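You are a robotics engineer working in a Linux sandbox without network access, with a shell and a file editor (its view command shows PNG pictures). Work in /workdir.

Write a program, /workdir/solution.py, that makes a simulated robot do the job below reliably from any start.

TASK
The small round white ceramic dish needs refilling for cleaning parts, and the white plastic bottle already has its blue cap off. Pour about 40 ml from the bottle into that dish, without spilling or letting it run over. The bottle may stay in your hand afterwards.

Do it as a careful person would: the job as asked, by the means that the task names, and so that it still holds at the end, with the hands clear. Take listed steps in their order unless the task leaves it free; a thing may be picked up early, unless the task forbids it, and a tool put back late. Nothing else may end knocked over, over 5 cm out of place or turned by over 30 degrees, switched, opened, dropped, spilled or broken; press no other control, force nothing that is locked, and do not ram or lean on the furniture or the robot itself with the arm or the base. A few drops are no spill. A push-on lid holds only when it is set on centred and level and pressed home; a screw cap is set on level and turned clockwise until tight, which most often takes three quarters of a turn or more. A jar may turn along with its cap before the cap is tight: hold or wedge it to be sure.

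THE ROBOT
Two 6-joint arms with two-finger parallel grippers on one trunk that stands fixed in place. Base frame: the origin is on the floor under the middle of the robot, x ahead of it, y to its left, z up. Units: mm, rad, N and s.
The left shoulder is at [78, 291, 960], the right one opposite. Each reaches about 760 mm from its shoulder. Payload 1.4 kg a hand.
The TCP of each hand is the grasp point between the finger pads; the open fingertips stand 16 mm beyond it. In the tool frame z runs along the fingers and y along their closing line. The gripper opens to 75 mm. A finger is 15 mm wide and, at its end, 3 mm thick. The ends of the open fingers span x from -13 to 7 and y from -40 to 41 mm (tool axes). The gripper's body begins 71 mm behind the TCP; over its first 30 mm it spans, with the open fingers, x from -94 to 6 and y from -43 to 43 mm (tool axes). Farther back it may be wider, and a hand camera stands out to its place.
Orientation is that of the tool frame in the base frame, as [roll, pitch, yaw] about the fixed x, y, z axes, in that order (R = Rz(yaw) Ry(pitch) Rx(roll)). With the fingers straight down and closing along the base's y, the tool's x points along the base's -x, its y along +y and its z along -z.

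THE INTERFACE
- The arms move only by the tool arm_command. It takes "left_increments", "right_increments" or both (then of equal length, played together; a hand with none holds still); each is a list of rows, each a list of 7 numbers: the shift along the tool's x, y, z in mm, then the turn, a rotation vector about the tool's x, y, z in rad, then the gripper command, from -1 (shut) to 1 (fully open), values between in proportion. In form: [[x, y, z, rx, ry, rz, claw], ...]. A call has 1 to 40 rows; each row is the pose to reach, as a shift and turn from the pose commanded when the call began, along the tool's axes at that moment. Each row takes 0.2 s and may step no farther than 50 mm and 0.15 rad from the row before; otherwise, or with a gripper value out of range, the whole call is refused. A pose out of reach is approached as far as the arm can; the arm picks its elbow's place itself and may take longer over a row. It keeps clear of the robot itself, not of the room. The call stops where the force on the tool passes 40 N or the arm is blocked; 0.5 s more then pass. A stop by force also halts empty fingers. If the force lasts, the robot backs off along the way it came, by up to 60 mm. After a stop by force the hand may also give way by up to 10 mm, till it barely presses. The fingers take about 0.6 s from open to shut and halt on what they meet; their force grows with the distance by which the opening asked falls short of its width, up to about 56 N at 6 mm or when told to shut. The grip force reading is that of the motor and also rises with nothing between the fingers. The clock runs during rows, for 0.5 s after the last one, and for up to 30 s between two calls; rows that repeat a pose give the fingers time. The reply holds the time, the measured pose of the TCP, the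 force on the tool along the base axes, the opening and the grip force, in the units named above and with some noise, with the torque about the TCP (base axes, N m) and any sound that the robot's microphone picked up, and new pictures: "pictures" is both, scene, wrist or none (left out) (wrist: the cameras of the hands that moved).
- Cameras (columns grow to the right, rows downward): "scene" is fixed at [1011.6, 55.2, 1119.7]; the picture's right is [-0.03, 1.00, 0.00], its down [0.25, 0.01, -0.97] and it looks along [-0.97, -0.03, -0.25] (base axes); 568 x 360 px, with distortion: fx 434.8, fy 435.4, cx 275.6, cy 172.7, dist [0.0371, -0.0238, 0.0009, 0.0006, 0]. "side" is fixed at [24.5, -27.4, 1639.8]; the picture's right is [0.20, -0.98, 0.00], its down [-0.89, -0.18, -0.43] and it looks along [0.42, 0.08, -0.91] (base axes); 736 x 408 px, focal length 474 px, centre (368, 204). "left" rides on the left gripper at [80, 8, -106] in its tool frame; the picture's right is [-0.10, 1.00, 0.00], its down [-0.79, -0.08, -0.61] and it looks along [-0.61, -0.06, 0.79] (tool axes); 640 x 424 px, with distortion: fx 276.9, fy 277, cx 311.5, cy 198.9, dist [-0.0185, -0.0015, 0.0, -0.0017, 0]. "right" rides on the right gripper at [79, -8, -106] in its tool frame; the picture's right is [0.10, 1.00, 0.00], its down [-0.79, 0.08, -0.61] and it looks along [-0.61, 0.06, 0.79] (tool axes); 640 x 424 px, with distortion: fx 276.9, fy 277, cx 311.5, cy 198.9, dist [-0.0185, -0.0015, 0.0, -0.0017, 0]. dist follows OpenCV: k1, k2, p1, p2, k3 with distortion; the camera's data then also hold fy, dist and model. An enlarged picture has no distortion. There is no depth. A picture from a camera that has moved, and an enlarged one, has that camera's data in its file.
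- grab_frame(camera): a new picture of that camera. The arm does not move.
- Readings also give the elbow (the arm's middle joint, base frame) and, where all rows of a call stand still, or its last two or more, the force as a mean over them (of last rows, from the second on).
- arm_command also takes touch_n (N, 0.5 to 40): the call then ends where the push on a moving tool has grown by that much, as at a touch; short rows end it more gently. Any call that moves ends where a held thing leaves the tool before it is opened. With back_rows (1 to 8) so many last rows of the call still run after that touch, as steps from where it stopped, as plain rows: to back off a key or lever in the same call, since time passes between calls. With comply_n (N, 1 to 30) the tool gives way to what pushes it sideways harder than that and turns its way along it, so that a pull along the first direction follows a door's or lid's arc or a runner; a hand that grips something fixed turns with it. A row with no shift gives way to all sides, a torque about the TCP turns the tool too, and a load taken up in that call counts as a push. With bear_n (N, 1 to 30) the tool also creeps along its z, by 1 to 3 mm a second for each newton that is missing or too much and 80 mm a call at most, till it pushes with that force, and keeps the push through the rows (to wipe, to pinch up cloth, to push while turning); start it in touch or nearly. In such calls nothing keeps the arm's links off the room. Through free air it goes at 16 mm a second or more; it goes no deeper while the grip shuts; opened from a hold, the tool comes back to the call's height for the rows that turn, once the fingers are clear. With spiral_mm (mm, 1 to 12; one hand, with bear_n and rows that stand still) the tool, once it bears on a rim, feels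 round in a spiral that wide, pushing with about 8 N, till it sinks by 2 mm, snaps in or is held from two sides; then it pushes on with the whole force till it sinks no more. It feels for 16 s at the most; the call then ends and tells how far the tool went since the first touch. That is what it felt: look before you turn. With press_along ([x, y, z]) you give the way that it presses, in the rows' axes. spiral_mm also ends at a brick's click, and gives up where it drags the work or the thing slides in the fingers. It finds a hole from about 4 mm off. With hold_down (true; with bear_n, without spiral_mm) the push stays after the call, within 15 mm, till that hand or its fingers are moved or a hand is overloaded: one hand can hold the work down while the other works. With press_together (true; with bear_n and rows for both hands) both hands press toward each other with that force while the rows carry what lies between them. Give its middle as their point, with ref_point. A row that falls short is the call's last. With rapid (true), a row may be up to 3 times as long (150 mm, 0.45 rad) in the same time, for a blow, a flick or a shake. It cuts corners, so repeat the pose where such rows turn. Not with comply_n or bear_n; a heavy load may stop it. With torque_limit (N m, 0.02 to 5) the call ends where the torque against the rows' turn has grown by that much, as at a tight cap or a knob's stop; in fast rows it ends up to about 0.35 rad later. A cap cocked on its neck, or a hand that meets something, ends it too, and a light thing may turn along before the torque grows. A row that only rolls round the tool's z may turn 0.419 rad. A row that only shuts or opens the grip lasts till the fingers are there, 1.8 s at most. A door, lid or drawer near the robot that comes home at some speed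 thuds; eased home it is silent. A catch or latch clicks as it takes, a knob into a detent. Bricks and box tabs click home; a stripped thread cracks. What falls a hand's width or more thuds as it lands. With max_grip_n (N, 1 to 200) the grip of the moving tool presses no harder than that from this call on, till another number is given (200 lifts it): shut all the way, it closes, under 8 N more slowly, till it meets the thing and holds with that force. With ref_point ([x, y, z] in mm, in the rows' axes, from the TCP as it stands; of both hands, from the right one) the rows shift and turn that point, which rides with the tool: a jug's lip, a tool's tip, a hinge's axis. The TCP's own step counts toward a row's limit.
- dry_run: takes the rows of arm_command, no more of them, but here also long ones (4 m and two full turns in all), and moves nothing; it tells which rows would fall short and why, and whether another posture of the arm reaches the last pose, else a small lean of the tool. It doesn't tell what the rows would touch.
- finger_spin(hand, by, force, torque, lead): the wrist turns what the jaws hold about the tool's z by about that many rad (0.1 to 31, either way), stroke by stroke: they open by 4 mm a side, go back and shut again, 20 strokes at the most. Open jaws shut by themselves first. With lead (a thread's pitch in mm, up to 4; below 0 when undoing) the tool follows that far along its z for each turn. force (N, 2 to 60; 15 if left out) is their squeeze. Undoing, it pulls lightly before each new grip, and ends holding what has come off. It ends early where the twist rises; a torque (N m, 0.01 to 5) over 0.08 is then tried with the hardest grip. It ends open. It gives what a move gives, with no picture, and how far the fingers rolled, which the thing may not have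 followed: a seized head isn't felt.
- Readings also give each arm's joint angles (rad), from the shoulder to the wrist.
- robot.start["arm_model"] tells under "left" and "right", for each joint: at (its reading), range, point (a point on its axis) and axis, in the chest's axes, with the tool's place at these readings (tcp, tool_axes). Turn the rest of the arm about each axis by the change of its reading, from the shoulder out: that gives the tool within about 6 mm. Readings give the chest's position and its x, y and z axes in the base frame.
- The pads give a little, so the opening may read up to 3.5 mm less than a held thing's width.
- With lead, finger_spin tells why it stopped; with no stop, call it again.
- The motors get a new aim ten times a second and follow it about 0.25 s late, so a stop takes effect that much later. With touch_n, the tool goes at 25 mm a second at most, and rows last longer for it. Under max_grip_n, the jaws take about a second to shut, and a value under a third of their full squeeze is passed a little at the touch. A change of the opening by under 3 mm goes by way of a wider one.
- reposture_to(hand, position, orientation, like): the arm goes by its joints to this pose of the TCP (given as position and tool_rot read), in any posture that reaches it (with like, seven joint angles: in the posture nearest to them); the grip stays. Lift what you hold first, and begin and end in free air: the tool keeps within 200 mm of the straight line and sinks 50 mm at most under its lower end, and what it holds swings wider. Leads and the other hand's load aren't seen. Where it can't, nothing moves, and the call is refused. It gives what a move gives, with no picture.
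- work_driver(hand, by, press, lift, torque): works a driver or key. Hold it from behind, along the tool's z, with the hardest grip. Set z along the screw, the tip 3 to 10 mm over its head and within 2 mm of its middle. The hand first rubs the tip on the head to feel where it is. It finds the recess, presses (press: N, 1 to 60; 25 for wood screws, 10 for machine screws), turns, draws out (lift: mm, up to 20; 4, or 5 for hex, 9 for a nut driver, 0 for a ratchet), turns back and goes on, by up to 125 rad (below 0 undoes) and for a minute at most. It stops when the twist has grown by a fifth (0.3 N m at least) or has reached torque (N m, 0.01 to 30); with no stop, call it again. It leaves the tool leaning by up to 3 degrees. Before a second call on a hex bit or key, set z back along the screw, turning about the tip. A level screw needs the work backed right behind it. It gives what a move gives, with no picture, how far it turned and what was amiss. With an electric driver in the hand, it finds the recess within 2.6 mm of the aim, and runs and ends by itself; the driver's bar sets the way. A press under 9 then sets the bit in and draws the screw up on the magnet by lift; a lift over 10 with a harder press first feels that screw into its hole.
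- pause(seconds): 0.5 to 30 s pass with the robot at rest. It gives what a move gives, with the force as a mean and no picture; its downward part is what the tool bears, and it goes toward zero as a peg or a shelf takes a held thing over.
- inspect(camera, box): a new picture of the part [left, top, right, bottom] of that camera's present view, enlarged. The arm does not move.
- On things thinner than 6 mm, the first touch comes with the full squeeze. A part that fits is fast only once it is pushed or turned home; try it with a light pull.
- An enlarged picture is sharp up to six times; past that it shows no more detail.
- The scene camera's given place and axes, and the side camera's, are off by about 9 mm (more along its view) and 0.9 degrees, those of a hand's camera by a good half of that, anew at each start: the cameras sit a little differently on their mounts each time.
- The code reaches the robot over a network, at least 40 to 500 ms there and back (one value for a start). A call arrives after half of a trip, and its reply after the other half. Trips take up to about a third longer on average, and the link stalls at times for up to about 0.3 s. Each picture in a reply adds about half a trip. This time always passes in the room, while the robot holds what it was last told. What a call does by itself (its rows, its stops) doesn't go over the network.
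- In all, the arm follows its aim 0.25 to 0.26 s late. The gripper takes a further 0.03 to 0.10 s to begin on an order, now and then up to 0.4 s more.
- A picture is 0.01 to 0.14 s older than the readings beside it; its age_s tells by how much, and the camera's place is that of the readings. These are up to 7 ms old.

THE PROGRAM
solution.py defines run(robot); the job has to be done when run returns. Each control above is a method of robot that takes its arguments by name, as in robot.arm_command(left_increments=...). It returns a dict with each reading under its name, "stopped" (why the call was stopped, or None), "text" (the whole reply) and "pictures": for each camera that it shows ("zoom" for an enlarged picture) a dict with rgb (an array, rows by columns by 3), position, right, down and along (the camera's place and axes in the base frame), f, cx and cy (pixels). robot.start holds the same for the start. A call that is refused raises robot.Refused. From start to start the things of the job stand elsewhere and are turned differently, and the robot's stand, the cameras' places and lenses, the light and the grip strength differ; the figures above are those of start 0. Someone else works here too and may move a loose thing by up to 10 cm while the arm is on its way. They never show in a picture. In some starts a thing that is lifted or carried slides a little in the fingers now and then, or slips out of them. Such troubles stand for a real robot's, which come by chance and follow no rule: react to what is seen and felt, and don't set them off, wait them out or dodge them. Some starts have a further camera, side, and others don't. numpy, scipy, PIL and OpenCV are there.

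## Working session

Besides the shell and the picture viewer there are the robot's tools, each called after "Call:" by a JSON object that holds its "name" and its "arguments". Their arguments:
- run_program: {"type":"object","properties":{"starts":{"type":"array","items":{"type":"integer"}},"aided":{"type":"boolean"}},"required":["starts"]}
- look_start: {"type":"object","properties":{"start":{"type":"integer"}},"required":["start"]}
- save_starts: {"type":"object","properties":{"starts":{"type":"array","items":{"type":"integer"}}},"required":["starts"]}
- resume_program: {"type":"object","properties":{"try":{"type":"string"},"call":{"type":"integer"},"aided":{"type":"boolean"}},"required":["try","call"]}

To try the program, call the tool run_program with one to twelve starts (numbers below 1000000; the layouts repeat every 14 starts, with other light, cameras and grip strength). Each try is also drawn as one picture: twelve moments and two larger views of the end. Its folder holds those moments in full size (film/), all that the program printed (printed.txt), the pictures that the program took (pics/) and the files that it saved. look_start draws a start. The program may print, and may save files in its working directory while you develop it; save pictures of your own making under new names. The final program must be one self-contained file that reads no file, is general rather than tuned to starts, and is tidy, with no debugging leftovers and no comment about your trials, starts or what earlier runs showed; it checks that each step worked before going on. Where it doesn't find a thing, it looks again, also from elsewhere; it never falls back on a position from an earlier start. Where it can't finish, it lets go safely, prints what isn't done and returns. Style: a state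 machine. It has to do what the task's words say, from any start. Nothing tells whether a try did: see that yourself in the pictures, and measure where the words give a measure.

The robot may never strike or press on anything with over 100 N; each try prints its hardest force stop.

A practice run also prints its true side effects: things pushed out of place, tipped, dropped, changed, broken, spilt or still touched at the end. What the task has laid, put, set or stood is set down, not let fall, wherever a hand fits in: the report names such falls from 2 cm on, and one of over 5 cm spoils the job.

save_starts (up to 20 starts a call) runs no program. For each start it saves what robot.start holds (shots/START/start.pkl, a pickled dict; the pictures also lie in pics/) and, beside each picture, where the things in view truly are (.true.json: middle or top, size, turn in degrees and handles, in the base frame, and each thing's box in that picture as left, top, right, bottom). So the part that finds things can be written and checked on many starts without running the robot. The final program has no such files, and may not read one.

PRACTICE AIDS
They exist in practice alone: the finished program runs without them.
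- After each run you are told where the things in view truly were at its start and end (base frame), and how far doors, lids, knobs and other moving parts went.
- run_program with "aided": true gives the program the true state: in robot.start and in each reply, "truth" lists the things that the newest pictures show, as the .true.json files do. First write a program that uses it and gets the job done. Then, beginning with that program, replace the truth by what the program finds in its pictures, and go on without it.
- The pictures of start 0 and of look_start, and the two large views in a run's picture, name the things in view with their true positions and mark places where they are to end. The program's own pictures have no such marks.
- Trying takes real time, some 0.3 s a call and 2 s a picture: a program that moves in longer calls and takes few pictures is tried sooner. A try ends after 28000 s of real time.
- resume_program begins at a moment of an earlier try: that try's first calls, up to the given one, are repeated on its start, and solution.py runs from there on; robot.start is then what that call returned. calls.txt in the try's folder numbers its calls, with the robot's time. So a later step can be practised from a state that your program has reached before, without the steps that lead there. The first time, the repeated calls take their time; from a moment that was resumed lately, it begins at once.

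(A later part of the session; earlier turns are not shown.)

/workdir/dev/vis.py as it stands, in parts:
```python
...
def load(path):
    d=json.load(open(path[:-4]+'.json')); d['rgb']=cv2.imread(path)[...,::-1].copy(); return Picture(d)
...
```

View /tmp/m.png

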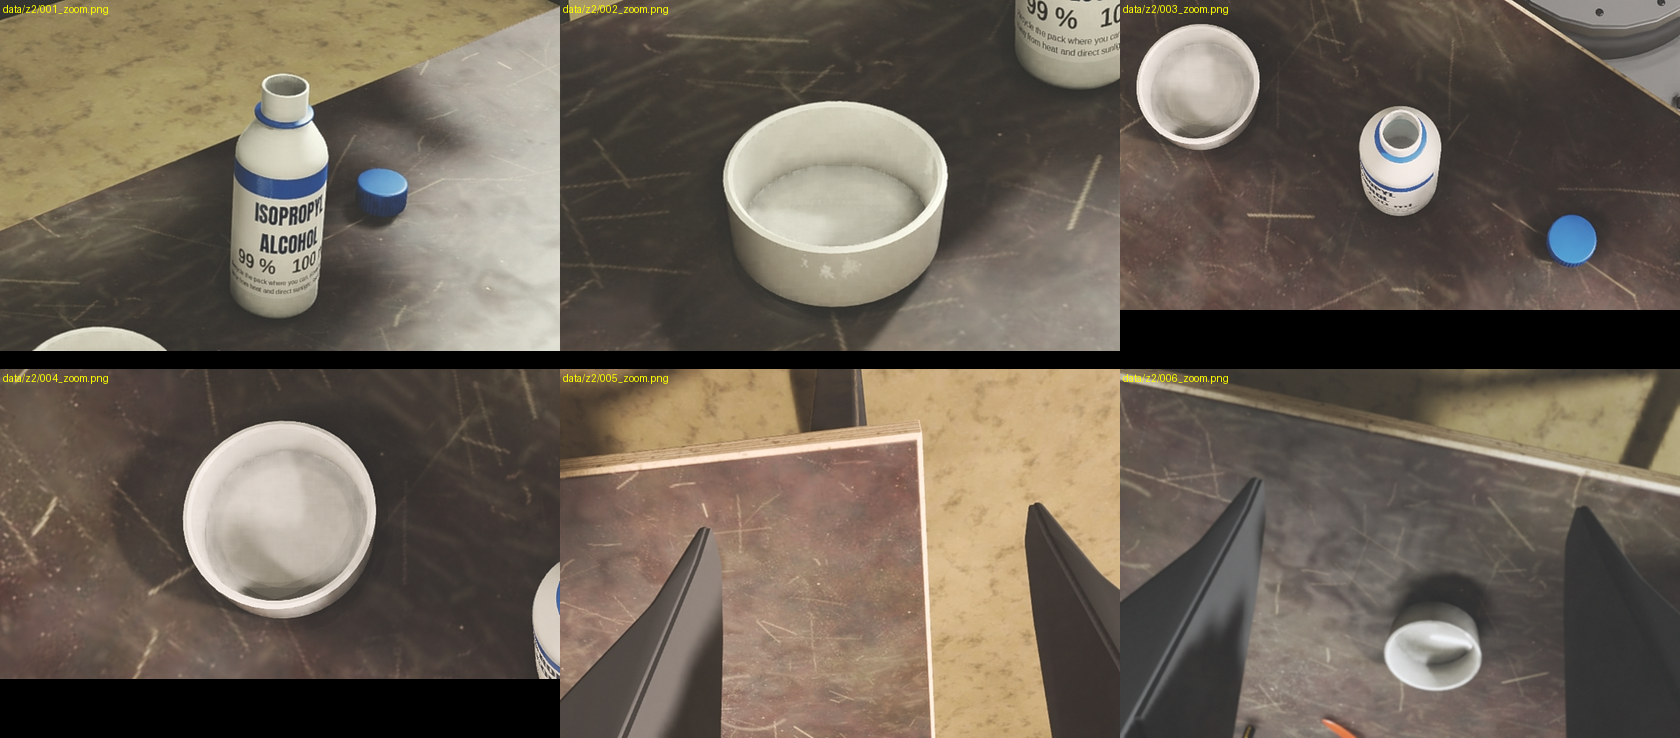

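View /workdir/runs/003_start4/film.png

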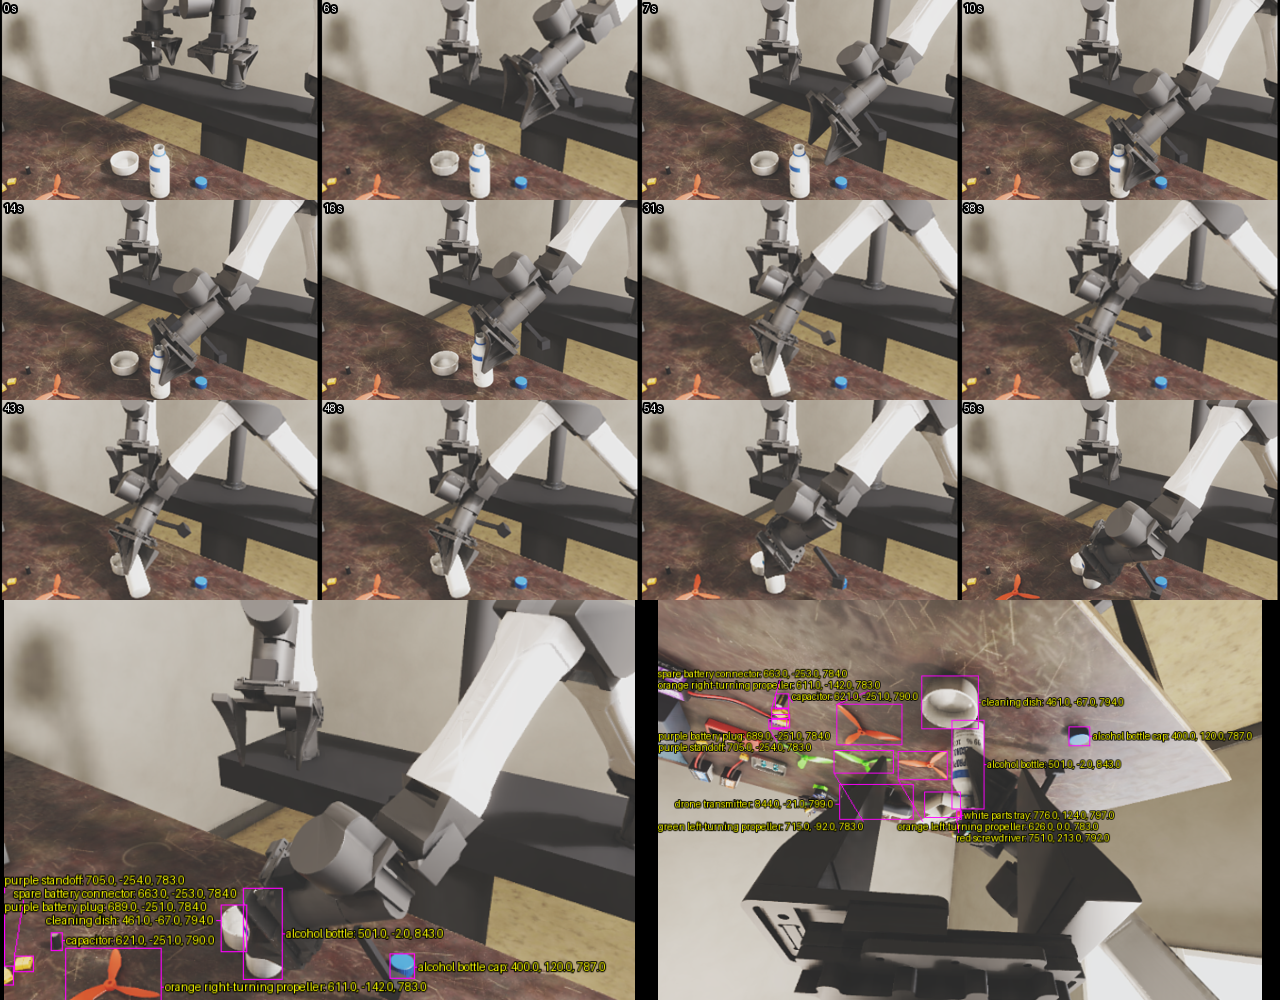

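```bash
cd /workdir; cat > /tmp/l.py <<'E'
import pickle,json,numpy as np
np.set_printoptions(suppress=True,precision=2,linewidth=220)
for i in range(20):
    s=pickle.load(open(f'shots/{i}/start.pkl','rb'))
    T={}
    for c in ['scene','side','left','right']:
        for t in json.load(open(f'shots/{i}/pics/000_{c}.true.json'))['things']: T[t['name']]=t
    f=lambda n: np.round(T[n]['centre'][:2]).astype(int) if n in T else None
    print(i,'B',f('alcohol bottle'),'D',f('cleaning dish'),'cap',f('alcohol bottle cap'),'scene',np.round(s['pictures']['scene']['position']).astype(int),'side',np.round(s['pictures']['side']['position']).astype(int),'L',np.round(s['left_position']).astype(int),'R',np.round(s['right_position']).astype(int),'chest',np.round(s['chest position']).astype(int),np.array(s['chest axes'][0]))
s=pickle.load(open('shots/4/start.pkl','rb'))
print(s.keys()); print(s['arm_model']); print({k:v for k,v in s['pictures']['left'].items() if k!='rgb'})
T={}
for c in ['scene','side','left','right']:
    for t in json.load(open(f'shots/4/pics/000_{c}.true.json'))['things']: T[t['name']]=t
for t in T.values(): print(t['name'],t.get('centre'),t.get('size'))
E
python3 /tmp/l.py; cat dev/explore2.py
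```

```text
0 B [325  30] D [492  45] cap [400 170] scene [1012   55 1120] side [  24  -27 1640] L [ 302  147 1021] R [ 252 -108 1018] chest [  0   0 960] [1. 0. 0.]
1 B [500  27] D [408 -65] cap [400 170] scene [ 849 -414 1113] side [ 420  -82 1638] L [ 251  104 1020] R [ 254 -102 1019] chest [  0   0 960] [1. 0. 0.]
2 B [477  68] D [504 -58] cap [450 170] scene [ 927 -343 1257] side [ 642  178 1738] L [ 260  463 1016] R [ 261  -84 1020] chest [  0   0 960] [1. 0. 0.]
3 B [473 233] D [431  92] cap [400 220] scene [ 998 -360 1125] side [ 425 -182 1706] L [ 292  265 1019] R [ 397 -300  884] chest [  0   0 960] [1. 0. 0.]
4 B [475  56] D [461 -67] cap [400 120] scene [ 861  369 1247] side [ 533 -130 1623] L [ 253   98 1020] R [ 251 -106 1020] chest [  0   0 960] [1. 0. 0.]
5 B [318 108] D [ 429 -127] cap [400 220] scene [ 863 -420 1198] side [ 812  101 1479] L [ 259   85 1020] R [ 250 -107 1020] chest [  0   0 960] [1. 0. 0.]
6 B [692 -28] D [605  30] cap [650 220] scene [ 932  524 1224] side [ 580 -163 1647] L [ 295  154 1020] R [ 256  -95 1019] chest [  0   0 960] [1. 0. 0.]
7 B [395  59] D [460 -60] cap [450 170] scene [1013   56 1148] side [ 114  104 1650] L [ 300  144 1019] R [ 254 -102 1019] chest [  0   0 960] [1. 0. 0.]
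8 B [363 -67] D [ 372 -213] cap [400 120] scene [ 973  328 1087] side [ 254  -75 1753] L [ 306  300 1019] R [ 323 -305 1019] chest [  0   0 960] [1. 0. 0.]
9 B [437 -72] D [ 420 -224] cap [400 120] scene [1056  304 1102] side [ 271  268 1729] L [ 306  298 1019] R [ 308 -247 1019] chest [  0   0 960] [1. 0. 0.]
10 B [512  82] D [ 483 -110] cap [450 170] scene [ 965 -370 1149] side [ 201  -74 1642] L [ 250  107 1020] R [ 288 -166 1020] chest [  0   0 960] [1. 0. 0.]
11 B [474   8] D [ 477 -130] cap [450 120] scene [ 748 -587 1244] side [ 296  -10 1654] L [ 263   77 1020] R [ 320 -230 1020] chest [  0   0 960] [1. 0. 0.]
12 B [444 -17] D [ 457 -147] cap [450 170] scene [1210  500 1143] side [ 164  -29 1645] L [ 262   78 1019] R [ 320 -231 1019] chest [  0   0 960] [1. 0. 0.]
13 B [429  76] D [ 421 -194] cap [400 170] scene [ 984  578 1175] side [ 518  220 1787] L [ 283  433 1016] R [ 275 -191 1020] chest [  0   0 960] [1. 0. 0.]
14 B [325  30] D [492  45] cap [400 170] scene [1008   37 1150] side [  33   20 1648] L [ 284  178 1018] R [ 257  -93 1019] chest [  0   0 960] [1. 0. 0.]
15 B [500  27] D [408 -65] cap [400 170] scene [ 987   56 1130] side [ 102   51 1595] L [ 249  110 1020] R [ 298 -152 1019] chest [  0   0 960] [1. 0. 0.]
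16 B [477  68] D [504 -58] cap [450 170] scene [1002 -270 1140] side [ 447   -2 1661] L [ 302  140 1020] R [ 300 -148 1020] chest [  0   0 960] [1. 0. 0.]
17 B [473 233] D [431  92] cap [400 220] scene [  70  678 1171] side [ 289 -123 1722] L [ 307  301 1019] R [ 397 -303  884] chest [  0   0 960] [1. 0. 0.]
18 B [475  56] D [461 -67] cap [400 120] scene [ 876  399 1183] side [ 491   15 1648] L [ 250  109 1019] R [ 254 -101 1019] chest [  0   0 960] [1. 0. 0.]
19 B [318 108] D [ 429 -127] cap [400 220] scene [1241 -426 1292] side [ 547   53 2035] L [ 251  112 1019] R [ 304 -140 1020] chest [  0   0 960] [1. 0. 0.]
dict_keys(['stopped', 'text', 'time', 'left_position', 'left_tool_rot', 'left_contact_force', 'left_moment', 'left_opening', 'left_gripper_force', 'left_joint angles', 'left_elbow', 'right_position', 'right_tool_rot', 'right_contact_force', 'right_moment', 'right_opening', 'right_gripper_force', 'right_joint angles', 'right_elbow', 'chest position', 'chest axes', 'pictures', 'arm_model'])
{'left': {'at': [0.70075, 0.15987, 0.0, 1.4954, 1.48318, 1.56172, 0.69726], 'range': [[-2.58309, 3.01942], [-1.53589, 2.05949], [0.0, 0.0], [0.03491, 3.05433], [-1.53589, 1.53589], [0.03491, 3.10669], [-2.05949, 2.05949]], 'point': [[60.0, 300.0, -40.9], [75.3, 287.1, 0.0], [75.3, 287.1, 0.0], [107.4, 260.0, 260.6], [297.8, 99.3, 299.8], [328.2, 73.7, 225.9], [297.9, 98.9, 190.5]], 'axis': [[0.0, 0.0, -1.0], [0.6448, 0.7643, 0.0], [0.0, 0.0, 0.0], [0.6448, 0.7643, 0.0], [0.6448, 0.7643, 0.0], [0.7643, -0.6448, 0.0031], [0.0035, 0.009, 1.0]], 'slides': [False, False, False, False, False, False, False], 'tcp': [253.5, 97.9, 59.6], 'tool_axes': [[-1.0, 0.0036, 0.0035], [0.0035, 1.0, -0.009], [-0.0035, -0.009, -1.0]]}, 'right': {'at': [0.68871, 0.13195, 0.0, 1.52821, 1.4776, 1.56591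, 0.68539], 'range': [[-2.58309, 3.01942], [-1.53589, 2.05949], [0.0, 0.0], [0.03491, 3.05433], [-1.53589, 1.53589], [0.03491, 3.10669], [-2.05949, 2.05949]], 'point': [[60.0, -300.0, -40.9], [75.4, -287.3, 0.0], [75.4, -287.3, 0.0], [102.2, -265.2, 261.7], [294.8, -106.7, 299.6], [325.5, -81.4, 225.8], [295.0, -106.3, 190.3]], 'axis': [[0.0, 0.0, 1.0], [-0.6356, 0.772, 0.0], [0.0, 0.0, 0.0], [-0.6356, 0.772, 0.0], [-0.6356, 0.772, 0.0], [-0.772, -0.6356, -0.0039], [-0.0001, 0.0063, -1.0]], 'slides': [False, False, False, False, False, False, False], 'tcp': [251.0, -105.6, 59.3], 'tool_axes': [[-1.0, -0.0033, 0.0001], [-0.0033, 1.0, 0.0063], [-0.0001, 0.0063, -1.0]]}}
{'position': array([ 174.4,  107.1, 1126.7]), 'right': array([ 0.1 ,  0.99, -0.01]), 'down': array([ 0.79, -0.07,  0.61]), 'along': array([ 0.6 , -0.07, -0.79]), 'f': 276.9, 'cx': 311.5, 'cy': 198.9, 'fy': 277.0, 'dist': array([-0.02, -0.  ,  0.  , -0.  ,  0.  ]), 'model': 'radial', 'age_s': 0.096}
alcohol bottle [475.0, 56.0, 841.0] [44.0, 44.0, 123.0]
cleaning dish [461.0, -67.0, 794.0] [72.0, 70.0, 28.0]
alcohol bottle cap [400.0, 120.0, 787.0] [28.0, 28.0, 14.0]
orange right-turning propeller [611.0, -142.0, 783.0] [101.0, 111.0, 7.0]
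import sys; sys.path.insert(0,'dev')
from kin import *
import pickle,json
np.set_printoptions(suppress=True,precision=2,linewidth=200)
al=np.radians(float(sys.argv[1]))
for i,hand in [(0,'left'),(6,'right'),(6,'left'),(8,'right'),(8,'left'),(2,'left')]:
    s=pickle.load(open(f'shots/{i}/start.pkl','rb'))
    t=json.load(open(f'shots/{i}/pics/000_scene.true.json'))['things']
    B=np.array(t[0]['centre']);D=np.array(t[1]['centre'])
    ch=Chain(s,hand)
    az0=np.arctan2(*(D-ch.point[0])[1::-1])
    psis=np.arange(-150,151,15); phis=np.arange(-90,91,15)
    PS,PH=[np.radians(x.ravel()) for x in np.meshgrid(psis,phis)]
    PS=PS+az0
    h=np.stack([np.cos(PS),np.sin(PS),0*PS],1); ax=np.cross(UP,h)
    q=np.tile([ch.at[0],.5,2,-.2,1.57,0],(len(PS),1)); mg=np.full(len(PS),9.); 
    for k,th in enumerate(np.radians(np.arange(100,39,-10))):
        T=turn(ax,th); R=T@aim(PS-PH,al)
        lip=np.array([D[0],D[1],850+max(0,60-np.degrees(th))*1.5])-5*h
        p=lip-(T@(UP*58+11*h)[...,None])[...,0]
        q,e=ch.ik(p,R,q,60 if k==0 else 10)
        mg=np.minimum(mg,np.where(e<.01,ch.margin(q),-1))
    print('layout',i,hand,int(np.linalg.norm((D-ch.point[0])[:2])));print('    ',''.join('%5d'%x for x in psis))
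    for ph,row in zip(phis,mg.reshape(len(phis),-1)): print('%4d'%ph,''.join('%5.2f'%x if x>0 else '    .' for x in row))
```

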